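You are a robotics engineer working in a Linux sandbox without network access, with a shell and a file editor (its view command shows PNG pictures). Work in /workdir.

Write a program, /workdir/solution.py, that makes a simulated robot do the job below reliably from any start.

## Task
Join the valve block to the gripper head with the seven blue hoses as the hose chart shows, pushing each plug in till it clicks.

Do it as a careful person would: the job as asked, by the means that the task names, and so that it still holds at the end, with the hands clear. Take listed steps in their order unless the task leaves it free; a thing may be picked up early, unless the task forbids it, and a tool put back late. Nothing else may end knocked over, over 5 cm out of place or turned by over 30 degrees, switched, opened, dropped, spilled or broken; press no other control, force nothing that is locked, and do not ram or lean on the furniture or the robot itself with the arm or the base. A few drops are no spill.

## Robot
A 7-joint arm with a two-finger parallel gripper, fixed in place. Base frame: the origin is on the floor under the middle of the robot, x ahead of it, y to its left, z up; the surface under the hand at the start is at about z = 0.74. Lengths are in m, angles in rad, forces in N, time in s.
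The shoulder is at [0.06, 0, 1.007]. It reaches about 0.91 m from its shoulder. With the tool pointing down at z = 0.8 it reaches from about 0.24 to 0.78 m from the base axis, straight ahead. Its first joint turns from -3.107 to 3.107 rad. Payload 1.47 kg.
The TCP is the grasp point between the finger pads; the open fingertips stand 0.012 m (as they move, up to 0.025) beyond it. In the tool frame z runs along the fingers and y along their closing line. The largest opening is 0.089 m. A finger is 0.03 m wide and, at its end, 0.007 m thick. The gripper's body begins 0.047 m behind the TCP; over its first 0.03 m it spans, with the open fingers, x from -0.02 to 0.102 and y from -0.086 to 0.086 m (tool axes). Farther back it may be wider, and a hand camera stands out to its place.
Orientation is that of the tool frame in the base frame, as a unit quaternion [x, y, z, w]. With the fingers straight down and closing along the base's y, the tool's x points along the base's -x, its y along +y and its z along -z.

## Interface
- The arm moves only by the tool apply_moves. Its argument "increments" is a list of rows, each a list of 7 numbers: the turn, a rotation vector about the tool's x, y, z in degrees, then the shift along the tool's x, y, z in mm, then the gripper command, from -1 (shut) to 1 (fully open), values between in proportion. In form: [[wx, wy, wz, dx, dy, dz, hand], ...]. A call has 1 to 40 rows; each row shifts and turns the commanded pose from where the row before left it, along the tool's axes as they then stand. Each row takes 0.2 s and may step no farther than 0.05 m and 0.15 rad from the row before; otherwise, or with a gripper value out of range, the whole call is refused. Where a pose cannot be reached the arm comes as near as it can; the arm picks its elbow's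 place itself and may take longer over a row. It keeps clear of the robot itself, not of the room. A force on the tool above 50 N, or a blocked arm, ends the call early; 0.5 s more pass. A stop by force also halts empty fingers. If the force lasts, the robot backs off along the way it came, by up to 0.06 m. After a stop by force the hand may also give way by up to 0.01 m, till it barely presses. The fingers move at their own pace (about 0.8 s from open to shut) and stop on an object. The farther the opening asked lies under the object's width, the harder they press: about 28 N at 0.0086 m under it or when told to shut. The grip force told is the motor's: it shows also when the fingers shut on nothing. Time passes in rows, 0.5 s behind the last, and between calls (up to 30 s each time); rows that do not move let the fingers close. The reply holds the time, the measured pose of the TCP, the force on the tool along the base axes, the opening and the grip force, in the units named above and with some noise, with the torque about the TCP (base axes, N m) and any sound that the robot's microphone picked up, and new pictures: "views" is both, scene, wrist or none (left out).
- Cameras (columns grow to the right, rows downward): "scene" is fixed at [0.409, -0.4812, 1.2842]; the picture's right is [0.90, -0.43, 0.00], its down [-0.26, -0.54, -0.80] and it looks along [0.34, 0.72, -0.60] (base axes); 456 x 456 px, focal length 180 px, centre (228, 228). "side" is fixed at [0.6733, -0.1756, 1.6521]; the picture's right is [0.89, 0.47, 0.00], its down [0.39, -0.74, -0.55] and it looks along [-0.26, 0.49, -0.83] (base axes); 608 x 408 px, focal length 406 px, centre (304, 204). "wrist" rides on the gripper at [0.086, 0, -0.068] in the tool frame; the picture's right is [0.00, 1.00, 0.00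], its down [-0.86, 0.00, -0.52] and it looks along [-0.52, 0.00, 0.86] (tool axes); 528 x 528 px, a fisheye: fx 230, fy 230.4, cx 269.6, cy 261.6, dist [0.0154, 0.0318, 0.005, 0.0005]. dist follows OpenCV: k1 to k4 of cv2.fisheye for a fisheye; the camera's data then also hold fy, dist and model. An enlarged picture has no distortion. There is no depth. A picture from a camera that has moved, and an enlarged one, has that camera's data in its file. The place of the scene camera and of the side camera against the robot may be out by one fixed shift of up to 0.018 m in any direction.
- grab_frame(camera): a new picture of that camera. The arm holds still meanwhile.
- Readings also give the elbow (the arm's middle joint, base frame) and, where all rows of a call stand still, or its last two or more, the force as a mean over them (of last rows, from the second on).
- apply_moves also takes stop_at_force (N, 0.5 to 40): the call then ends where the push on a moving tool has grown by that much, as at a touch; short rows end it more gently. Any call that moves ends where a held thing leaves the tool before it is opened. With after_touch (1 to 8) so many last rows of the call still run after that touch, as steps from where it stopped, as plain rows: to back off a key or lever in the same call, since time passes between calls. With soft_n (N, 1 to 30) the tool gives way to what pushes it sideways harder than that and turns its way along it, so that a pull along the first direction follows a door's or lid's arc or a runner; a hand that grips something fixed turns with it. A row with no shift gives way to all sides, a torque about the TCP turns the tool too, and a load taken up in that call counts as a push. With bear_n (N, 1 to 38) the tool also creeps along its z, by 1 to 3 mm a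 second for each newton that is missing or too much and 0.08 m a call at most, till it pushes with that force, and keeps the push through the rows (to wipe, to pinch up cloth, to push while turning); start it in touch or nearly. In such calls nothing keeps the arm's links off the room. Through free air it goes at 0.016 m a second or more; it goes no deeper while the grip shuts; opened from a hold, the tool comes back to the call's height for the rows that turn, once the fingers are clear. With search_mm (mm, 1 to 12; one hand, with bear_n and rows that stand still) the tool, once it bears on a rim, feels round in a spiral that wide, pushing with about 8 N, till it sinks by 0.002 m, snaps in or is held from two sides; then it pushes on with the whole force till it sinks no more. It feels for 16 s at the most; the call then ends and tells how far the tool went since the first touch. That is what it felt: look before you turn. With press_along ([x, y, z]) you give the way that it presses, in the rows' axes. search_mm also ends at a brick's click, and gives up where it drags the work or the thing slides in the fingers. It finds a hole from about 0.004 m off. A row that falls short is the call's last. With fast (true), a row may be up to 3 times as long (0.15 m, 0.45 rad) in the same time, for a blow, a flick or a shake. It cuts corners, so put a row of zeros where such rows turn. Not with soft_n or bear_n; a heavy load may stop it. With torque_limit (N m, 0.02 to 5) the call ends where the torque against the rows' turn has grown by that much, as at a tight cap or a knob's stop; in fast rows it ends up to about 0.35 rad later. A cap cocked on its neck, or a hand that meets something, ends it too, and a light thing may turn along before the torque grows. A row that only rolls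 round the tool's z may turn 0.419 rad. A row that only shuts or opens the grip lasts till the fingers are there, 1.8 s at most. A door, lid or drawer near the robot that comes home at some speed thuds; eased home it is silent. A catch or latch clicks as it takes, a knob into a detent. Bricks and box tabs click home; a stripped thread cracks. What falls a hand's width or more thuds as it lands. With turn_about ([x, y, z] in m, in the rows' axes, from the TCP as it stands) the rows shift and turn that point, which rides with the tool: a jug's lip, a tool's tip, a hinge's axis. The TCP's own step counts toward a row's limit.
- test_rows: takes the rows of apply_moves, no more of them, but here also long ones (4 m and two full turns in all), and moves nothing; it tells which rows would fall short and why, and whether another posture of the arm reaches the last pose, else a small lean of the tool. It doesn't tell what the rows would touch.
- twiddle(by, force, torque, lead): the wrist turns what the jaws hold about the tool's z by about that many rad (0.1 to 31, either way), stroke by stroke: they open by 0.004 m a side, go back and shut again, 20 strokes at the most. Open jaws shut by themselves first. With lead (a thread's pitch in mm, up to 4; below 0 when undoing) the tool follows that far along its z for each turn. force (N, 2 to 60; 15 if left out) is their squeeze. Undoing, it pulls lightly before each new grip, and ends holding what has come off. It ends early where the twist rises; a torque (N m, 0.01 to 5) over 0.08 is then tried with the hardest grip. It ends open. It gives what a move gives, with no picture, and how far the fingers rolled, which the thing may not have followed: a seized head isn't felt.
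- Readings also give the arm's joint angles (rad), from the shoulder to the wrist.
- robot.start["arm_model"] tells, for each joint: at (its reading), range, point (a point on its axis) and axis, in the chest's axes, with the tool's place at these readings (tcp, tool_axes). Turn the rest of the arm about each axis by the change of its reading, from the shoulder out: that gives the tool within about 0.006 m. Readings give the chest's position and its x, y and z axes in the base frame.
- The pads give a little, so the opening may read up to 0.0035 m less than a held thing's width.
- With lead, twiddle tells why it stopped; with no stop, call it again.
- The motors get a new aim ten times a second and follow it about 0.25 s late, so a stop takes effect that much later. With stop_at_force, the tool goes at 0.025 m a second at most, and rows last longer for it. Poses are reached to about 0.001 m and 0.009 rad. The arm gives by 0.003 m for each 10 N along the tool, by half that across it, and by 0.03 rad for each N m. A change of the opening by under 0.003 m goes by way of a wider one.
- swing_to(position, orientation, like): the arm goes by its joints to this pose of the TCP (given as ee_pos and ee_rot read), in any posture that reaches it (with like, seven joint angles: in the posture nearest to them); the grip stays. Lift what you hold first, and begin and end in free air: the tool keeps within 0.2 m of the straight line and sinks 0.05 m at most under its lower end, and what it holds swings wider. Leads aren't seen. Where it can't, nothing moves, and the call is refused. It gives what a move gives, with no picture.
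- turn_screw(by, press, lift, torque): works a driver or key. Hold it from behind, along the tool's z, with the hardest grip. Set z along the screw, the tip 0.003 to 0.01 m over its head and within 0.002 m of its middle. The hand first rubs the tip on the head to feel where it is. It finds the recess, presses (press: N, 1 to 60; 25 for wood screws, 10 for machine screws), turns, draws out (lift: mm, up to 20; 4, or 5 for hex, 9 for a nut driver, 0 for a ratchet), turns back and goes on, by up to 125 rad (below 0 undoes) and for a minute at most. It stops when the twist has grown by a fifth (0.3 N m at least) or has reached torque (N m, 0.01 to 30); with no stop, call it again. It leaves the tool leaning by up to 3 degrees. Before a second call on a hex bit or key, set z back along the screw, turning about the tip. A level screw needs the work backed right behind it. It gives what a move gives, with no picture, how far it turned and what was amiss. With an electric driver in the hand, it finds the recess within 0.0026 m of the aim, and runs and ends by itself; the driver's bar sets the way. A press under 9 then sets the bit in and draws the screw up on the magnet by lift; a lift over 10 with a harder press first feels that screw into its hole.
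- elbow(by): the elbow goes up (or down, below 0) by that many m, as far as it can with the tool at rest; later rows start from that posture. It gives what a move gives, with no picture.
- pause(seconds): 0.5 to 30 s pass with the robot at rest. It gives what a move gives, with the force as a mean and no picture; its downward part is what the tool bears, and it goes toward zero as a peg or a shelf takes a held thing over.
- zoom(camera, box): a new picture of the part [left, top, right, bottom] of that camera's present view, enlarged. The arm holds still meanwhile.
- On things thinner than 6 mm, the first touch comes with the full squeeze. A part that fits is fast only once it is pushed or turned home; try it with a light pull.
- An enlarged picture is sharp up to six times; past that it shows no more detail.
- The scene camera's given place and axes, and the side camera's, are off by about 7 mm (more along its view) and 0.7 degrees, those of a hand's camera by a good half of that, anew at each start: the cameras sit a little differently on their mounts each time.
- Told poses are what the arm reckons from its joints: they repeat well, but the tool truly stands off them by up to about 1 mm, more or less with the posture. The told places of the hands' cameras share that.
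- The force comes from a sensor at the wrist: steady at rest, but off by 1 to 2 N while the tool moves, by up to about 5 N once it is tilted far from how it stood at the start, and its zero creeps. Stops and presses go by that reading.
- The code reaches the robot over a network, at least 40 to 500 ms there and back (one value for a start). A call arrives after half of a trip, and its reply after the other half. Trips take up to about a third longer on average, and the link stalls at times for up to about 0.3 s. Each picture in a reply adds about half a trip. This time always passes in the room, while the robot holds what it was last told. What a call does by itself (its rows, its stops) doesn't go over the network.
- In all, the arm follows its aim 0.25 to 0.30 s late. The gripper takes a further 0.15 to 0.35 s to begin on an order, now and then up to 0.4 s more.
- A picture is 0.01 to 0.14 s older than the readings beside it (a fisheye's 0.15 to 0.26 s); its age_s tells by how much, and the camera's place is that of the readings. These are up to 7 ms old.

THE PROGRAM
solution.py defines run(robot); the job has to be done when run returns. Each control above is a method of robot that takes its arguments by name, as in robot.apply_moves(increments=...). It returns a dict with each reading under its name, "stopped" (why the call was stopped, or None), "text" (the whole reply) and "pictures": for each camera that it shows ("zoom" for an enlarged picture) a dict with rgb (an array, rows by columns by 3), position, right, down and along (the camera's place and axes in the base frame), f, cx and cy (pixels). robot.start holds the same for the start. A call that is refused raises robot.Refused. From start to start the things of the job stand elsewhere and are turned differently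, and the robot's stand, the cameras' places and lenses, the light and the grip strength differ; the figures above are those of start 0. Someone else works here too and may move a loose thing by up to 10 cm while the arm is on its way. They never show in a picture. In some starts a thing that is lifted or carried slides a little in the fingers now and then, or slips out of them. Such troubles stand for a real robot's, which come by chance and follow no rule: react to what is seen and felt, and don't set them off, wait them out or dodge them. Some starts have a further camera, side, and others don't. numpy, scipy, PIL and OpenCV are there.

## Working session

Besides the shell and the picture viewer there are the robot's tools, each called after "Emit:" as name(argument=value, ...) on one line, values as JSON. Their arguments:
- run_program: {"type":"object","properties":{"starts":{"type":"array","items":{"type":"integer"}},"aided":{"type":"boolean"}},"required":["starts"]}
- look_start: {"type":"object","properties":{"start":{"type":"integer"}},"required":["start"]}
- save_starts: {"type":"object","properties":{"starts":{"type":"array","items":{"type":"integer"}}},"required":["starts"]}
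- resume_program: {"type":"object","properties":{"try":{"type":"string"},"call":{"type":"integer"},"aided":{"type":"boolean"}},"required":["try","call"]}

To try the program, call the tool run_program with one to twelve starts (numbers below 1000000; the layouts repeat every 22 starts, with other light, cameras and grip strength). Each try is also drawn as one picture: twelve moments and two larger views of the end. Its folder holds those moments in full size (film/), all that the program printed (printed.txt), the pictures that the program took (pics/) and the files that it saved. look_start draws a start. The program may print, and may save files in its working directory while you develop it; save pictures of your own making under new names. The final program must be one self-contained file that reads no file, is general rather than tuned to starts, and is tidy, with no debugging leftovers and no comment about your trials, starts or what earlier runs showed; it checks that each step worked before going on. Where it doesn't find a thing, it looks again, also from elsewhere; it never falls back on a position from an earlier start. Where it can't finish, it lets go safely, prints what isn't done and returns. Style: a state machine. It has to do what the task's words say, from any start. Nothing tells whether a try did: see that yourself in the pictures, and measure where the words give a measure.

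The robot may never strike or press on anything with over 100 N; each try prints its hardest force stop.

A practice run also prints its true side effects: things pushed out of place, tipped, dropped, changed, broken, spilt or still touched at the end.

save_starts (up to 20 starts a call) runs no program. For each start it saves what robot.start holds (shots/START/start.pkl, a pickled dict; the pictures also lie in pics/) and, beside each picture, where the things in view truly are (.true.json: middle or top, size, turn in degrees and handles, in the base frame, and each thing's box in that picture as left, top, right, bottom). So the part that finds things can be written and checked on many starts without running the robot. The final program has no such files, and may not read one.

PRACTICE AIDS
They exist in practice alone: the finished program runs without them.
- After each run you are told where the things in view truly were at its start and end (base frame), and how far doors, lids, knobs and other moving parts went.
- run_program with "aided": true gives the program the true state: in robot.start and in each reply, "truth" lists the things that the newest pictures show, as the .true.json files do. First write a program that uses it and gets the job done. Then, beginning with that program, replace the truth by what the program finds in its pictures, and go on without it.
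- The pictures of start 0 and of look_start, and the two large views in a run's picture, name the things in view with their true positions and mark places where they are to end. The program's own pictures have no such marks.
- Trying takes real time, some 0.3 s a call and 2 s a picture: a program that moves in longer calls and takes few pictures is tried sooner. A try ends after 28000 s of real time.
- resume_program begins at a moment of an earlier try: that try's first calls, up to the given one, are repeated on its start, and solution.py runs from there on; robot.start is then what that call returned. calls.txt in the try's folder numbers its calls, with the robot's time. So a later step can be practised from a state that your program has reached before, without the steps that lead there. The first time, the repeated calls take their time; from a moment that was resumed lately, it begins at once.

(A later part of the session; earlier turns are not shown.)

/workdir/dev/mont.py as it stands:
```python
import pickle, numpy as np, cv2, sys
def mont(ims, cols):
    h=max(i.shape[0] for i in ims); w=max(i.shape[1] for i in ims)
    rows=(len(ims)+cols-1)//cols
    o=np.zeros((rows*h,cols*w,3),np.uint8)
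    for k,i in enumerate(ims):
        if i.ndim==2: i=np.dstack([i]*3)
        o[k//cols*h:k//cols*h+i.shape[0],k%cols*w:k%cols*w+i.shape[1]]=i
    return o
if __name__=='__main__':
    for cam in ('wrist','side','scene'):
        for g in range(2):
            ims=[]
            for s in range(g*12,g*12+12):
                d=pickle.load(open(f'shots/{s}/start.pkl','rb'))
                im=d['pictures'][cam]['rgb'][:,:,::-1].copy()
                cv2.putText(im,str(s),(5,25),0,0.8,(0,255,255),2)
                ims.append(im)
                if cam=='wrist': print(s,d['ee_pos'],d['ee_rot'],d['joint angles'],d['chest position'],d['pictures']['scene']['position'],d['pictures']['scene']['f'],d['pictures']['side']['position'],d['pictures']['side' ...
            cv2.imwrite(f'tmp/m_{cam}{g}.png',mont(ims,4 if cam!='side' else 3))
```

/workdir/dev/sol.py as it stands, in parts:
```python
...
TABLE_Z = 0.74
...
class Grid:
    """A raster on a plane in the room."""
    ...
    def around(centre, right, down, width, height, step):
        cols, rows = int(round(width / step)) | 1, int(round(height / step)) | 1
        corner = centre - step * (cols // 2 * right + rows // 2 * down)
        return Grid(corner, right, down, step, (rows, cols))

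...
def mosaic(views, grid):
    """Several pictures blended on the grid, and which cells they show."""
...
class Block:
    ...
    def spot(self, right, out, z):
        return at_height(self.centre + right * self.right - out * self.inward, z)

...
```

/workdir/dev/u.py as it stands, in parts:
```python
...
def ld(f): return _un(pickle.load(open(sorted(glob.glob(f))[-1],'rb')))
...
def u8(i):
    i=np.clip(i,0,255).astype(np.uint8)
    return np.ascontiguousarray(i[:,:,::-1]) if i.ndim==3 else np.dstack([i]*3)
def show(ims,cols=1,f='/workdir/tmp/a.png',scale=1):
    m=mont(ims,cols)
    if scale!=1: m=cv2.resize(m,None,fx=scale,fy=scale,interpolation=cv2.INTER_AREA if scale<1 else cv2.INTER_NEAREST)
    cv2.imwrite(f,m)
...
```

```bash
cd /workdir && ls && cat dev/build.sh dev/u.py && wc -l src/* && cat src/p0_dbg.py src/p1_base.py
```

```text
dev
pics
runs
shots
solution.py
src
start0
tmp
#!/bin/bash
cd /workdir
python3 - "$1" <<'P'
import sys,glob
fs=sorted(glob.glob('src/p[1-9]*.py'))
s='\n\n'.join(open(f).read() for f in fs)
if sys.argv[1]=='final':
    s=''.join(l for l in s.splitlines(True) if '#DBG' not in l)
    open('solution.py','w').write(s)
else:
    s=s+'\n\n'+open('src/p0_dbg.py').read()
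    open('dev/sol.py','w').write(s)
    if sys.argv[1]!='lib': open('solution.py','w').write(s)
compile(s,'solution.py','exec'); print('built',len(s.splitlines()))
P
import sys,pickle,glob,json,time
sys.path.insert(0,'/workdir/dev')
import sol
from sol import *
from mont import mont
def _un(o):
    if isinstance(o,(list,tuple)): return type(o)(_un(v) for v in o)
    if isinstance(o,dict):
        d={k:_un(v) for k,v in o.items() if k!='__c'}
        if '__c' in o:
            c=getattr(sol,o['__c']); x=c.__new__(c); x.__dict__.update(d); return x
        return d
    return o
def ld(f): return _un(pickle.load(open(sorted(glob.glob(f))[-1],'rb')))
def old(f,mount=None):
    o,r=pickle.load(open(f,'rb')); return View(list(o['pictures'].values())[0],np.zeros(6) if mount is None else mount)
def u8(i):
    i=np.clip(i,0,255).astype(np.uint8)
    return np.ascontiguousarray(i[:,:,::-1]) if i.ndim==3 else np.dstack([i]*3)
def show(ims,cols=1,f='/workdir/tmp/a.png',scale=1):
    m=mont(ims,cols)
    if scale!=1: m=cv2.resize(m,None,fx=scale,fy=scale,interpolation=cv2.INTER_AREA if scale<1 else cv2.INTER_NEAREST)
    cv2.imwrite(f,m)
def txt(im,s,p=(3,14),c=(0,255,255),k=0.5): cv2.putText(im,str(s),(int(p[0]),int(p[1])),0,k,c,1); return im
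   15 src/p0_dbg.py
  372 src/p1_base.py
  141 src/p2_blocks.py
   60 src/p9_job.py
  588 total
import pickle as _pk, time as _tm, numpy as _np  #DBG
_np.set_printoptions(precision=4, suppress=True, linewidth=220)  #DBG
_T0 = _tm.time(); _N = [0]; LIVE = [False]  #DBG
def log(*a):  #DBG
    s = ' '.join('%.4f' % v if isinstance(v, (float, _np.floating)) else str(v) for v in a)  #DBG
    if not LIVE[0]: print(s); return  #DBG
    with open('log.txt', 'a') as f: f.write('%5.0f %s\n' % (_tm.time() - _T0, s))  #DBG
def _plain(o):  #DBG
    if isinstance(o, (list, tuple)): return type(o)(_plain(v) for v in o)  #DBG
    if isinstance(o, dict): return {k: _plain(v) for k, v in o.items()}  #DBG
    if hasattr(o, '__dict__') and not callable(o): return {'__c': type(o).__name__, **{k: _plain(v) for k, v in o.__dict__.items()}}  #DBG
    return o  #DBG
def dump(name, **k):  #DBG
    if not LIVE[0]: return  #DBG
    _N[0] += 1; n = 'd%03d_%s.pkl' % (_N[0], name); _pk.dump(_plain(k), open(n, 'wb')); log('DUMP', n)  #DBG
"""Joins the valve block to the gripper head with seven hoses, as the hose chart shows.

Everything is found with the wrist camera.  One end of every hose goes into the valve
block, from the inner port outward; then the other ends go into the head, again from the
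inner port outward, so that no plug has to be led round a hose that is already fast.
"""
from dataclasses import dataclass, field

import cv2
import numpy as np
from scipy import ndimage
from scipy.optimize import least_squares, linear_sum_assignment
from scipy.spatial.transform import Rotation

# The robot (m, rad).
UP = np.array([0.0, 0.0, 1.0])
SHOULDER = np.array([0.06, 0.0, 1.007])
WRIST_REACH = 0.636               # shoulder to wrist axis, nearly stretched
WRIST_BACK, WRIST_ASIDE = 0.247, 0.076
CAMERA_AT = np.array([0.086, 0.0, -0.068])
FULL_OPENING = 0.089
FINGERTIP = 0.025                 # beyond the TCP, fingers nearly shut
FINGER_HALF = 0.015
FINGER_THICK = 0.007

# The parts (m).
TABLE_Z = 0.74
PORTS = 7
PORT_PITCH = 0.04
PORT_HEIGHT = 0.048
NUT_FLATS, NUT_BORE, NUT_MIDDLE = 0.0091, 0.0066, 0.0008
BLOCK_HALF, BLOCK_DEPTH, BLOCK_HEIGHT = 0.152, 0.085, 0.098
HOSE_RADIUS = 0.002
HOSE_LENGTH = 0.515
PLUG_RADIUS, COLLAR_RADIUS, NIPPLE_RADIUS = 0.007, 0.0055, 0.003
PLUG_TAIL, BODY_REAR, BODY_FRONT, PLUG_TIP = -0.0215, -0.0175, 0.0065, 0.0215


class Trouble(Exception):
    """A step did not work; the job goes on from a fresh look."""


class GiveUp(Exception):
    """The job cannot be finished."""


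# --------------------------------------------------------------------------- geometry

def unit(v):
    v = np.asarray(v, float)
    return v / max(np.linalg.norm(v), 1e-12)


def heading(yaw):
    return np.array([np.cos(yaw), np.sin(yaw), 0.0])


def yaw_of(v):
    return float(np.arctan2(v[1], v[0]))


def wrap(angle):
    return (angle + np.pi) % (2 * np.pi) - np.pi


def bearing(point):
    return yaw_of(point - SHOULDER)


def at_height(point, z):
    return np.array([point[0], point[1], z])


def turned(rotvec):
    return Rotation.from_rotvec(rotvec).as_matrix()


def tool_axes(yaw, tilt=0.0, roll=0.0):
    """The camera's side faces yaw; the fingers lean that way by tilt, and leftward by roll."""
    ahead = heading(yaw)
    x = ahead * np.cos(tilt) + UP * np.sin(tilt)
    z = ahead * np.sin(tilt) - UP * np.cos(tilt)
    return turned(ahead * roll) @ np.column_stack([x, np.cross(z, x), z])


@dataclass
class Pose:
    p: np.ndarray
    axes: np.ndarray

    @staticmethod
    def placing(local, point, axes):
        """The pose that brings a point of the tool frame to a point of the room."""
        return Pose(point - axes @ local, axes)

    def moved(self, shift):
        return Pose(self.p + shift, self.axes)

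    def to_room(self, local):
        return self.p + np.asarray(local) @ self.axes.T

    def to_local(self, points):
        return (np.asarray(points) - self.p) @ self.axes

    def spare_reach(self):
        """How much farther the arm could stretch."""
        z = self.axes[:, 2]
        flange = self.p - WRIST_BACK * z - SHOULDER
        along = flange @ z
        across = np.linalg.norm(flange - along * z) - WRIST_ASIDE
        return WRIST_REACH - np.hypot(along, across)

    def twist(self):
        """About how far the last joint stands from its middle."""
        return wrap(yaw_of(self.axes[:, 0]) - bearing(self.p))


@dataclass
class Grid:
    """A raster on a plane in the room."""
    corner: np.ndarray
    right: np.ndarray
    down: np.ndarray
    step: float
    shape: tuple

    @staticmethod
    def around(centre, right, down, width, height, step):
        cols, rows = int(round(width / step)) | 1, int(round(height / step)) | 1
        corner = centre - step * (cols // 2 * right + rows // 2 * down)
        return Grid(corner, right, down, step, (rows, cols))

    def points(self, cells=None):
        if cells is None:
            cells = np.dstack(np.meshgrid(np.arange(self.shape[1]), np.arange(self.shape[0])))
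        return self.corner + self.step * np.asarray(cells) @ np.array([self.right, self.down])

    def cells(self, points):
        return (np.asarray(points) - self.corner) @ np.array([self.right, self.down]).T / self.step

    def offsets(self):
        """Each cell's place to the right of and below the middle."""
        rows, cols = self.shape
        return np.meshgrid((np.arange(cols) - cols // 2) * self.step,
                           (np.arange(rows) - rows // 2) * self.step)


# --------------------------------------------------------------------------- pictures

class View:
    """A picture and its camera.  mount holds the camera's offset (3) and turn (3) from where
    the robot believes it to be; all wrist views share one such array."""

    def __init__(self, picture, mount):
        self.rgb = picture["rgb"]
        u, _, v = np.linalg.svd(np.column_stack([picture[k] for k in ("right", "down", "along")]))
        self.told = Pose(np.array(picture["position"], float), u @ v)
        self.focal = np.array([picture["f"], picture.get("fy", picture["f"])], float)
        self.centre = np.array([picture["cx"], picture["cy"]], float) - 0.5
        self.bend = picture["dist"] if picture.get("model") == "fisheye" else None
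        self.mount = mount

    @property
    def pose(self):
        return Pose(self.told.to_room(self.mount[:3]), self.told.axes @ turned(self.mount[3:]))

    def pixels_of_local(self, c):
        if self.bend is None:
            scale = 1.0 / np.maximum(c[..., 2], 1e-6)
        else:
            off_axis = np.maximum(np.hypot(c[..., 0], c[..., 1]), 1e-9)
            angle = np.arctan2(off_axis, c[..., 2])
            scale = angle * np.polyval([*self.bend[::-1], 1.0], angle * angle) / off_axis
        return self.centre + self.focal * c[..., :2] * scale[..., None]

    def pixels(self, points):
        return self.pixels_of_local(self.pose.to_local(points))

    def slopes(self, pixels):
        """The lines of sight through the pixels, as right and down per unit of depth."""
        flat = (np.asarray(pixels, float) - self.centre) / self.focal
        if self.bend is None:
            return flat
        angles = np.linspace(0, 1.4, 141)
        bent = angles * np.polyval([*self.bend[::-1], 1.0], angles * angles)
        radius = np.maximum(np.linalg.norm(flat, axis=-1, keepdims=True), 1e-9)
        return flat * np.tan(np.interp(radius, bent, angles)) / radius

    def margin(self, pixels):
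        """How far inside the picture these pixels lie."""
        rows, cols = self.rgb.shape[:2]
        u, v = pixels[..., 0], pixels[..., 1]
        return np.minimum(np.minimum(u, cols - 1 - u), np.minimum(v, rows - 1 - v))

    def warp(self, grid):
        """The picture laid onto the grid, and each cell's margin."""
        uv = np.clip(self.pixels(grid.points()), -9999, 9999).astype(np.float32)
        image = cv2.remap(self.rgb, uv, None, cv2.INTER_LINEAR, borderMode=cv2.BORDER_REPLICATE)
        return image.astype(np.float32), self.margin(uv)


def along_sight(eye, points, z):
    """Where the lines of sight through the points reach the height z."""
    points = np.asarray(points, float)
    return eye + (points - eye) * ((z - eye[2]) / (points[..., 2] - eye[2]))[..., None]


def mosaic(views, grid):
    """Several pictures blended on the grid, and which cells they show."""
    total = np.zeros(grid.shape + (3,), np.float32)
    weights = np.zeros(grid.shape, np.float32)
    for view in views:
        image, margin = view.warp(grid)
        shared = (margin > 0) & (weights > 0)
        if shared.sum() > 500:
            so_far = total[shared] / weights[shared][:, None]
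            image *= np.median((so_far + 5) / (image[shared] + 5), axis=0)
        weight = np.clip(margin / 100, 0, None) ** 4
        total += image * weight[..., None]
        weights += weight
    seen = weights > 0
    total[seen] /= weights[seen][:, None]
    return total, seen


def blur(image, sigma):
    return cv2.GaussianBlur(image, (0, 0), sigma)


def sample(image, cells):
    cells = np.asarray(cells)
    return ndimage.map_coordinates(image, [cells[..., 1], cells[..., 0]], order=1, mode="nearest")


def disc(radius):
    size = 2 * int(round(radius)) + 1
    return cv2.getStructuringElement(cv2.MORPH_ELLIPSE, (size, size))


def standing_out(image, radius):
    """What is higher than its surroundings and narrower than twice the radius (cells)."""
    size = 2 * int(radius) + 1
    return cv2.morphologyEx(image, cv2.MORPH_TOPHAT, np.ones((size, size), np.uint8))


def blueness(image):
    image = image.astype(np.float32)
    return (image[..., 2] - image[..., 0]) / (image[..., 2] + image[..., 0] + 30)


def peak(score):
    """The highest place (column, row), to a fraction of a cell, and its value."""
    row, col = np.unravel_index(np.argmax(score), score.shape)
    place = np.array([col, row], float)
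    for k, (line, i) in enumerate(((score[row], col), (score[:, col], row))):
        if 0 < i < len(line) - 1:
            place[k] += 0.5 * (line[i + 1] - line[i - 1]) / max(
                2 * line[i] - line[i - 1] - line[i + 1], 1e-9)
    return place, float(score[row, col])


# --------------------------------------------------------------------------- the arm

class Arm:
    """Moves by poses of the base frame, and takes the wrist camera's pictures."""

    def __init__(self, robot):
        self.robot = robot
        self.mount = np.zeros(6)
        self.hand = 1.0
        self.note(robot.start)
        self.first_view = View(robot.start["pictures"]["wrist"], self.mount)
        told = self.first_view.told
        self.camera = Pose(self.pose.to_local(told.p), self.pose.axes.T @ told.axes)

    def note(self, reply):
        self.pose = Pose(np.array(reply["ee_pos"], float),
                         Rotation.from_quat(reply["ee_rot"]).as_matrix())
        self.width = reply["width"]
        self.force = np.array(reply.get("mean force", reply["contact_force"]), float)
        self.reply = reply
        log('   .', reply['t'], self.pose.p, 'F', self.force, 'w', self.width, np.round(reply['joint angles'], 1), reply.get('heard', ''), reply.get('the tool went since the first touch', ''), (reply['stopped'] or '')[:70])  #DBG
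        return reply

    def set_opening(self, opening):
        """The opening that the next rows ask for."""
        self.hand = float(np.clip(2 * opening / FULL_OPENING - 1, -1, 1))

    def still_rows(self, count):
        return [[0.0] * 6 + [self.hand] for _ in range(count)]

    def rows(self, poses, step, turn):
        rows, here = [], self.pose
        for pose in poses:
            rotvec = Rotation.from_matrix(here.axes.T @ pose.axes).as_rotvec()
            shift = pose.p - here.p
            count = int(max(np.linalg.norm(shift) / step, np.linalg.norm(rotvec) / turn)) + 1
            for k in range(count):
                axes = here.axes @ turned(rotvec * k / count)
                row = np.r_[np.degrees(rotvec), 1000 * shift @ axes] / count
                rows.append(row.tolist() + [self.hand])
            here = pose
        return rows

    def move(self, *poses, step=0.045, turn=0.14, settle=0, **options):
        """Goes through the poses on straight lines; tells whether nothing stopped it."""
        rows = self.rows(poses, step, turn) + self.still_rows(settle)
        for first in range(0, len(rows), 40):
            reply = self.robot.apply_moves(increments=rows[first:first + 40], **options)
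            if self.note(reply)["stopped"]:
                return False
        return True

    def swing(self, pose):
        """Goes there through free air, ending with the elbow up."""
        like = [bearing(pose.p), 0.0, 0.0, 1.8, 0.0, 1.0, -float(pose.twist())]
        try:
            self.note(self.robot.swing_to(
                position=pose.p.tolist(), like=like,
                orientation=Rotation.from_matrix(pose.axes).as_quat().tolist()))
        except self.robot.Refused as why:
            log('swing refused', why)  #DBG
            self.move(*turning_path(self.pose, pose))

    def grip(self, opening):
        self.set_opening(opening)
        self.rest()

    def rest(self, rows=1):
        self.note(self.robot.apply_moves(increments=self.still_rows(rows)))

    def picture(self):
        return View(self.robot.grab_frame(camera="wrist")["pictures"]["wrist"], self.mount)

    def zoom(self, points):
        """An enlarged picture that holds the points, as far as the camera sees them."""
        lens = self.first_view
        local = self.camera.to_local(self.pose.to_local(np.reshape(points, (-1, 3))))
        local = (local - self.mount[:3]) @ turned(self.mount[3:])
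        flat = np.clip(local[:, :2] / np.maximum(local[:, 2:], 1e-3), -2.2, 2.2)
        low, high = flat.min(0), flat.max(0)
        # The enlargement spans the box's undistorted corners: find the box that gives this span.
        wanted = np.r_[low, high]
        rough = lens.pixels_of_local(np.c_[flat, np.ones(len(flat))])
        rough = np.r_[rough.min(0), rough.max(0)]

        def miss(box):
            corners = lens.slopes(box[[[0, 1], [2, 1], [0, 3], [2, 3]]])
            return np.r_[np.r_[corners.min(0), corners.max(0)] - wanted, 2e-4 * (box - rough)]

        sides = least_squares(miss, rough, max_nfev=15).x
        size = lens.rgb.shape[0]
        start = np.clip(np.floor(sides[:2]), 0, size - 24)
        end = np.clip(np.ceil(sides[2:]) + 1, start + 24, size)
        reply = self.robot.zoom(camera="wrist", box=[int(v) for v in (*start, *end)])
        return View(reply["pictures"]["zoom"], self.mount)


def turning_path(start, end):
    """Poses from start to end that keep the last joint off its stops."""
    swept = end.twist() - start.twist() + wrap(bearing(end.p) - bearing(start.p))
    lean = Rotation.from_matrix(start.axes.T @ turned(-swept * UP) @ end.axes).as_rotvec()
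    count = int(abs(swept) / 1.2) + 1
    return [Pose(start.p + (end.p - start.p) * k,
                 turned(k * swept * UP) @ start.axes @ turned(k * lean))
            for k in np.arange(1, count + 1) / count]


def patch(centre, right, down, half_width, half_height):
    """The corners of a rectangle."""
    return np.array([centre + a * half_width * right + b * half_height * down
                     for a in (-1, 1) for b in (-1, 1)])
```

```bash
cd /workdir && cat src/p2_blocks.py src/p9_job.py
```

```text
# --------------------------------------------------------------------------- the blocks

@dataclass
class Block:
    """The middle port's mouth, and the way in which the plugs go in."""
    centre: np.ndarray
    yaw: float

    @property
    def inward(self):
        return heading(self.yaw)

    @property
    def right(self):
        return heading(self.yaw - np.pi / 2)

    def ports(self):
        return self.centre + np.outer(np.arange(PORTS) - PORTS // 2, self.right) * PORT_PITCH

    def nuts(self):
        return self.ports() - NUT_MIDDLE * self.inward

    def spot(self, right, out, z):
        return at_height(self.centre + right * self.right - out * self.inward, z)

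    def local(self, points):
        """To the right of the middle port, out from the face, and above the table."""
        origin = at_height(self.centre, TABLE_Z)
        return (np.asarray(points) - origin) @ np.column_stack([self.right, -self.inward, UP])


def find_hose_bundle(view):
    """The middle of the thin blue things at table height, and the way across them."""
    grid = Grid.around(np.array([0.3, 0.0, TABLE_Z]), heading(0), heading(np.pi / 2),
                       1.3, 1.8, 0.002)
    image, margin = view.warp(grid)
    points = grid.points()
    lines = standing_out(blueness(image), 4)
    around = cv2.blur(image[..., 1], (15, 15))
    near = np.linalg.norm((points - SHOULDER)[..., :2], axis=-1) < 0.85
    found = (lines > 0.12) & (margin > 0) & near & (around > 70)
    if found.sum() < 400:
        return None
    middle = np.median(points[found], axis=0)
    smooth = blur(lines * found, 2)
    gx, gy = cv2.Sobel(smooth, -1, 1, 0), cv2.Sobel(smooth, -1, 0, 1)
    yaw = 0.5 * float(np.arctan2(2 * (gx * gy).sum(), (gx * gx - gy * gy).sum()))
    if heading(yaw) @ (middle - SHOULDER) < 0:
        yaw = wrap(yaw + np.pi)
    return Block(middle, yaw)


def brassiness(image):
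    """How much more yellow than the rest; blue and red count for nothing."""
    yellow = (image[..., 1] - image[..., 2]) / (image[..., 1] + image[..., 2] + 30)
    return np.clip(yellow - np.median(yellow), -0.08, 0.3)


def find_port_rows(views, rough):
    """Rows of seven brass nuts, from left to right."""
    grid = Grid.around(rough.spot(0, -0.15, TABLE_Z + PORT_HEIGHT), rough.right, -rough.inward,
                       1.3, 0.5, 0.001)
    image, seen = mosaic(views, grid)
    image[~seen] = np.median(image[seen], axis=0)
    brass = blur(standing_out(blur(brassiness(image), 1), 13), 3)[::2, ::2]
    size = brass.shape[::-1]
    best, best_turn = np.zeros_like(brass), np.zeros_like(brass)
    for turn in np.radians(np.arange(-30, 30.1, 1)):
        half_pitch = PORT_PITCH / (4 * grid.step) * np.array([np.cos(turn), np.sin(turn)])
        comb = np.array([cv2.warpAffine(brass, np.c_[np.eye(2), -k * half_pitch], size)
                         for k in range(-PORTS, PORTS + 1)])
        teeth = comb[1::2] - 0.5 * (comb[:-1:2] + comb[2::2])
        score = np.sort(teeth, axis=0)[:3].mean(axis=0)
        best_turn[score > best] = turn
        best = np.maximum(best, score)
    blocks = []
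    for _ in range(2):
        place, score = peak(best)
        log('port row', place, score)  #DBG
        if score < 0.02:
            break
        col, row = np.round(place).astype(int)
        blocks.append(Block(grid.points(2 * place), rough.yaw - float(best_turn[row, col])))
        best[:, max(col - 130, 0):col + 130] = 0
    return sorted(blocks, key=lambda block: block.centre @ rough.right)


def nut_scores(view, grid):
    """How well a hexagonal brass ring fits at each cell of a grid on a block's face."""
    x, y = Grid.around(grid.corner, grid.right, grid.down, 0.027, 0.029, grid.step).offsets()
    across = np.maximum(abs(x), 0.5 * abs(x) + 0.866 * abs(y))
    ring = np.clip(np.minimum(NUT_FLATS - across, across - NUT_BORE) / grid.step + 0.5, 0, 1)
    ring = blur(ring.astype(np.float32), 0.0005 / grid.step)
    image, margin = view.warp(grid)
    brass = brassiness(blur(image, 0.0003 / grid.step)).clip(0) * (margin > 0)
    rows, cols = ring.shape[0] // 2, ring.shape[1] // 2
    score = cv2.matchTemplate(np.pad(brass, ((rows, rows), (cols, cols))), ring,
                              cv2.TM_CCOEFF_NORMED)
    return score * cv2.erode((margin > 0).astype(np.uint8), np.ones((rows, cols), np.uint8),
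                             iterations=2)


def find_nuts(view, block):
    """The pixel of each nut of the block that the view shows well, by port."""
    grid = Grid.around(block.nuts()[PORTS // 2], block.right, -UP, 0.32, 0.07, 0.00025)
    score = nut_scores(view, grid)
    reach = int(0.014 / grid.step)
    found = {}
    for port, (col, _) in enumerate(np.round(grid.cells(block.nuts())).astype(int)):
        place, fit = peak(score[:, col - reach:col + reach])
        if fit > 0.6:
            found[port] = view.pixels(grid.points(place + [col - reach, 0]))
    return found


def calibrate(mount, blocks, sightings):
    """Fits the camera's mount and the blocks' places to sightings (view, block, nuts).
    Returns the typical miss in metres."""
    def apply(x):
        mount[:] = x[:6]
        for k, block in enumerate(blocks):
            block.centre = np.r_[x[7 + 3 * k:9 + 3 * k], x[6]]
            block.yaw = float(x[9 + 3 * k])

    def misses():
        rows = []
        for view, block, nuts in sightings:
            local = view.pose.to_local(block.nuts()[list(nuts)])
            sight = np.c_[view.slopes(list(nuts.values())), np.ones(len(nuts))]
            rows.append(np.cross(local, sight / np.linalg.norm(sight, axis=1, keepdims=True)))
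        return np.concatenate(rows)

    def residuals(x):
        apply(x)
        return np.r_[misses().ravel() / 0.0008, x[:3] / 0.004, x[3:6] / 0.008,
                     (x[6] - TABLE_Z - PORT_HEIGHT) / 0.001]

    start = np.r_[mount, blocks[0].centre[2],
                  np.concatenate([[*block.centre[:2], block.yaw] for block in blocks])]
    apply(least_squares(residuals, start, loss="soft_l1", x_scale=0.001).x)
    return float(np.median(np.linalg.norm(misses(), axis=1)))
def camera_pose(eye, yaw, tilt):
    return Pose.placing(CAMERA_AT, eye, tool_axes(yaw, tilt))


def run(robot):
    LIVE[0] = True  #DBG
    arm = Arm(robot)
    rough = find_hose_bundle(arm.first_view)
    way = bearing(rough.centre) if rough else bearing(arm.pose.p)
    arm.swing(camera_pose(at_height(SHOULDER + 0.42 * heading(way), 1.22), way, np.radians(15)))
    arm.rest()
    v0 = arm.picture()
    rough = find_hose_bundle(v0)
    log('rough', rough)
    arm.move(camera_pose(rough.spot(0, 0.02, 1.22), rough.yaw, np.radians(20)), settle=1)
    views = [arm.zoom(patch(rough.spot(r, -0.15, 0.79), rough.right, rough.inward, 0.19, 0.15)) for r in (-0.34, 0, 0.34)]
    blocks = find_port_rows(views, rough)
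    log('blocks', blocks)
    dump('rows', v0=v0, views=views, rough=rough, blocks=blocks)
    bench = Block((blocks[0].centre + blocks[1].centre) / 2, yaw_of(blocks[0].inward + blocks[1].inward))
    log('shoulder', bench.local(SHOULDER))
    sightings = []
    def sight(block):
      for side in (-0.065, 0.065):
        view = arm.zoom(patch(block.centre + 0.012 * UP + side * block.right, block.right, UP, 0.08, 0.032))
        nuts = find_nuts(view, block)
        log('nuts', list(nuts), view.focal)
        if nuts: sightings.append((view, block, nuts))
    def eye_for(block, out, z):
        eye = block.spot(0, out, z)
        r = np.linalg.norm((eye - SHOULDER)[:2])
        return eye + max(0, 0.39 - r) * heading(bearing(eye))
    for block in blocks:
        arm.move(camera_pose(eye_for(block, 0.16, 0.99), block.yaw, np.radians(20)), settle=1)
        sight(block)
    arm.set_opening(0.014)
    for block, s in zip(blocks[::-1], (-1, 1)):
        eye = block.spot(0, 0.17, 1.0)
        yaw = block.yaw + s * np.radians(125)
        yaw = bearing(eye) + np.clip(yaw - bearing(eye), -2.5, 2.5)
        arm.swing(camera_pose(eye, yaw, np.radians(5)))
        arm.rest()
        sight(block)
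    log('miss', calibrate(arm.mount, blocks, sightings), 'mount', arm.mount, blocks)
    dump('calib', sightings=sightings, blocks=blocks)
    bench = Block((blocks[0].centre + blocks[1].centre) / 2, yaw_of(blocks[0].inward + blocks[1].inward))
    arm.swing(camera_pose(bench.spot(0, 0.07, 1.25), bench.yaw, np.radians(50)))
    arm.rest()
    dump('chart', bench=bench, wide=arm.picture(), view=arm.zoom(patch(bench.spot(0, -0.25, 0.95), bench.right, UP, 0.26, 0.05)))
    arm.swing(camera_pose(eye_for(bench, 0.2, 1.25), bench.yaw, np.radians(15)))
    arm.rest()
    wide = arm.picture()
    views = [arm.zoom(patch(bench.spot(r, o, 0.74), bench.right, bench.inward, w, 0.1)) for r, w in ((-0.39, 0.15), (-0.122, 0.128), (0.122, 0.128), (0.39, 0.15)) for o in (0.07, 0.26)]
    dump('over', bench=bench, blocks=blocks, wide=wide, views=views)
    arm.move(Pose(bench.spot(0, 0.15, 0.8), tool_axes(bench.yaw, np.radians(20))), settle=1)
    fs = []
    for w in (0.014, 0.028):
        arm.grip(w)
        fs.append((arm.width, arm.pose, arm.zoom(patch(arm.pose.to_room([0.01, 0, 0.02]), arm.pose.axes[:, 0], arm.pose.axes[:, 1], 0.02, 0.028))))
    dump('fingers', fs=fs)
```

```bash
cd /workdir && ls runs; for d in runs/008* runs/009* runs/010*; do echo -n "$d "; grep -E "port row|miss|shoulder" $d/log.txt | sed -E 's/\[Block.*//; s/^ *[0-9]+ //; s/port row \[[^]]*\]//' | tr '\n' ' '; echo; done; ls runs/009_start0 shots/0 shots/0/pics
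```

```text
003_start0
004_start18
005_start18
005_start19
005_start2
006_start18
007_start18
008_start18
008_start21
009_start0
009_start1
009_start2
009_start3
009_start4
009_start5
009_start6
009_start7
009_start8
009_start9
010_start10
010_start11
010_start12
010_start13
010_start14
010_start15
010_start16
010_start17
010_start19
010_start20
runs/008_start18  0.0468  0.0452 shoulder [-0.0199  0.5167  0.267 ] miss 0.0001 mount [0.0002 0.002  0.0038 0.0016 0.0022 0.0067]  
runs/008_start21  0.0378  0.0272 shoulder [0.2829 0.4813 0.267 ] miss 0.0001 mount [-0.0016 -0.0018 -0.0021 -0.0019  0.0027 -0.0014]  
runs/009_start0  0.0568  0.0462 shoulder [-0.0784  0.6325  0.267 ] miss 0.0001 mount [-0.0035 -0.0017  0.0011 -0.0011  0.0022 -0.0032]  
runs/009_start1  0.0539  0.0434 shoulder [0.0344 0.5841 0.267 ] miss 0.0001 mount [ 0.0042  0.0029 -0.0007  0.001  -0.0022 -0.0011]  
runs/009_start2  0.0403  0.0369 shoulder [-0.0083  0.5894  0.267 ] miss 0.0002 mount [-0.0016  0.0021  0.0049 -0.0062  0.0075  0.0018]  
runs/009_start3  0.0689  0.0645 shoulder [-0.0217  0.5195  0.267 ] miss 0.0003 mount [ 0.0012 -0.0014  0.007  -0.0013  0.0005 -0.0041]  
runs/009_start4  0.0786  0.0749 shoulder [-0.1692  0.6328  0.267 ] miss 0.0001 mount [-0.0016  0.0022 -0.0069 -0.0012 -0.0032 -0.0027]  
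runs/009_start5  0.0707  0.0621 shoulder [0.0778 0.5672 0.267 ] miss 0.0001 mount [-0.0013 -0.0007  0.0045 -0.0032  0.0052  0.0041]  
runs/009_start6  0.0537  0.0461 shoulder [-0.1228  0.5849  0.267 ] miss 0.0002 mount [0.0012 0.0008 0.0081 0.0066 0.0071 0.0011]  
runs/009_start7  0.0423  0.0327 shoulder [-0.119   0.5163  0.267 ] miss 0.0001 mount [ 0.0051  0.0022 -0.0048 -0.0014 -0.0004 -0.006 ]  
runs/009_start8  0.0770  0.0664 shoulder [0.0602 0.5817 0.267 ] miss 0.0001 mount [-0.0054  0.0011 -0.0022  0.0032 -0.0006  0.0096]  
runs/009_start9  0.0575  0.0518 shoulder [0.0699 0.5835 0.267 ] miss 0.0001 mount [ 0.0008  0.0013 -0.0006 -0.0005  0.0047  0.0032]  
runs/010_start10  0.0609  0.0524 shoulder [0.2831 0.513  0.267 ] miss 0.0002 mount [ 0.0018 -0.003   0.0029  0.0011  0.0093  0.0028]  
runs/010_start11  0.0388  0.0330 shoulder [-0.0783  0.6162  0.267 ] miss 0.0001 mount [ 0.0002  0.0015 -0.0075 -0.0075 -0.0002  0.0011]  
runs/010_start12  0.0442  0.0351 shoulder [0.0726 0.5846 0.267 ] miss 0.0002 mount [-0.0017  0.0008  0.003  -0.0005 -0.002   0.0015]  
runs/010_start13  0.0614  0.0569 shoulder [-0.0345  0.5808  0.267 ] miss 0.0000 mount [-0.0011 -0.001  -0.0016 -0.0008 -0.0002  0.0004]  
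runs/010_start14  0.0629  0.0620 shoulder [-0.0271  0.6157  0.267 ] miss 0.0002 mount [ 0.0008  0.0028  0.0011  0.0044 -0.002   0.0076]  
runs/010_start15  0.0680  0.0624 shoulder [0.0067 0.6414 0.267 ] miss 0.0001 mount [-0.0002  0.0039  0.0051 -0.0026 -0.0012  0.0024]  
runs/010_start16  0.0429  0.0376 shoulder [-0.0868  0.5856  0.267 ] miss 0.0001 mount [-0.0003  0.0018  0.0015 -0.0032 -0.0011  0.0003]  
runs/010_start17  0.0523  0.0494 shoulder [-0.0782  0.626   0.267 ] miss 0.0001 mount [ 0.0031 -0.0013 -0.0009  0.0096  0.0011 -0.0012]  
runs/010_start19  0.0432  0.0365 shoulder [0.0099 0.5857 0.267 ] miss 0.0003 mount [-0.0036  0.0003  0.0011 -0.0047 -0.0042 -0.0021]  
runs/010_start20  0.0539  0.0523 shoulder [0.0854 0.5844 0.267 ] miss 0.0001 mount [ 0.0014 -0.0004  0.0076  0.0032 -0.0031  0.0037]  
runs/009_start0:
calls.txt
d001_rows.pkl
d002_calib.pkl
d003_chart.pkl
d004_over.pkl
d005_fingers.pkl
film
film.png
log.txt
pics
printed.txt
solution.py

shots/0:
pics
start.pkl

shots/0/pics:
000_scene.json
000_scene.png
000_scene.true.json
000_side.json
000_side.png
000_side.true.json
000_wrist.json
000_wrist.png
000_wrist.true.json
```

```bash
cd /workdir && mkdir -p tmp/ov && cat > dev/t1.py <<'E'
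from u import *
def rd(s):
    return sorted(glob.glob('/workdir/runs/0[01][089]_start%d'%s))[-1]
for s in range(22):
    d=ld(rd(s)+'/d004_over.pkl'); b=d['bench']
    g=Grid.around(b.spot(0,0.16,TABLE_Z+0.004),b.right,-b.inward,1.1,0.44,0.0005)
    im,seen=mosaic(d['views'],g)
    cv2.imwrite('/workdir/tmp/ov/%d.png'%s,u8(im))
show([cv2.imread('/workdir/tmp/ov/%d.png'%s) for s in range(0,8)],2,scale=0.45)
E
cd dev && python3 t1.py
```

```text
(no output)
```

View /workdir/tmp/a.png

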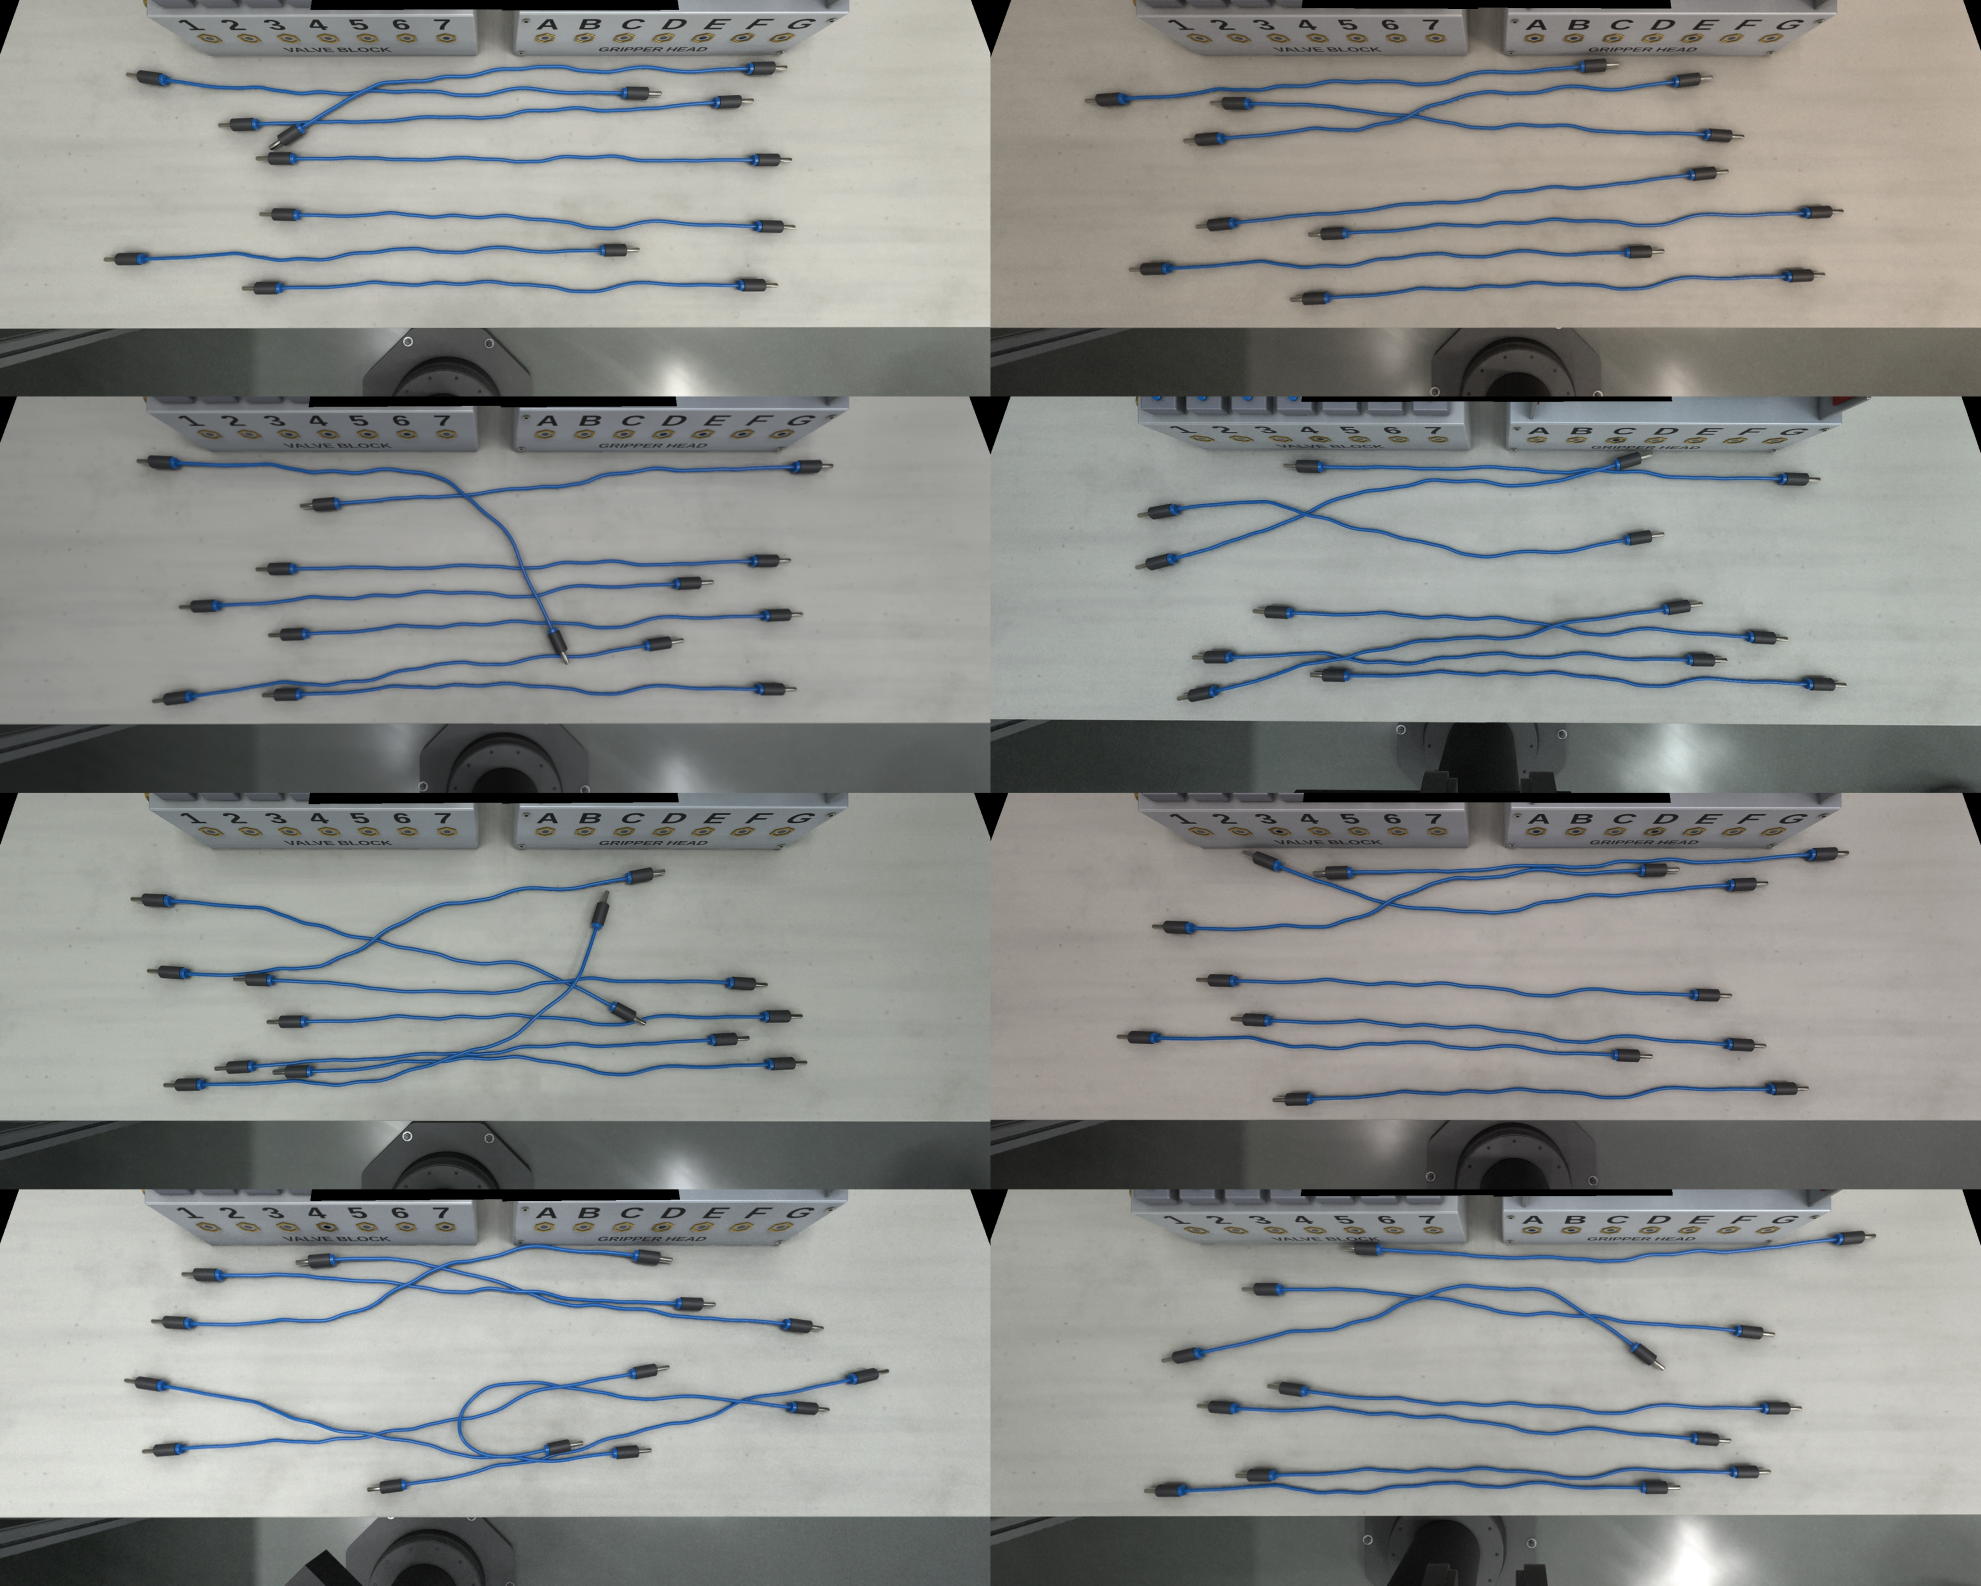

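```bash
cd /workdir/dev && python3 -c "
from u import *
show([cv2.imread('/workdir/tmp/ov/%d.png'%s)[:780,100:2100] for s in range(8,22)],3,scale=0.33)"
```

```text
(no output)
```

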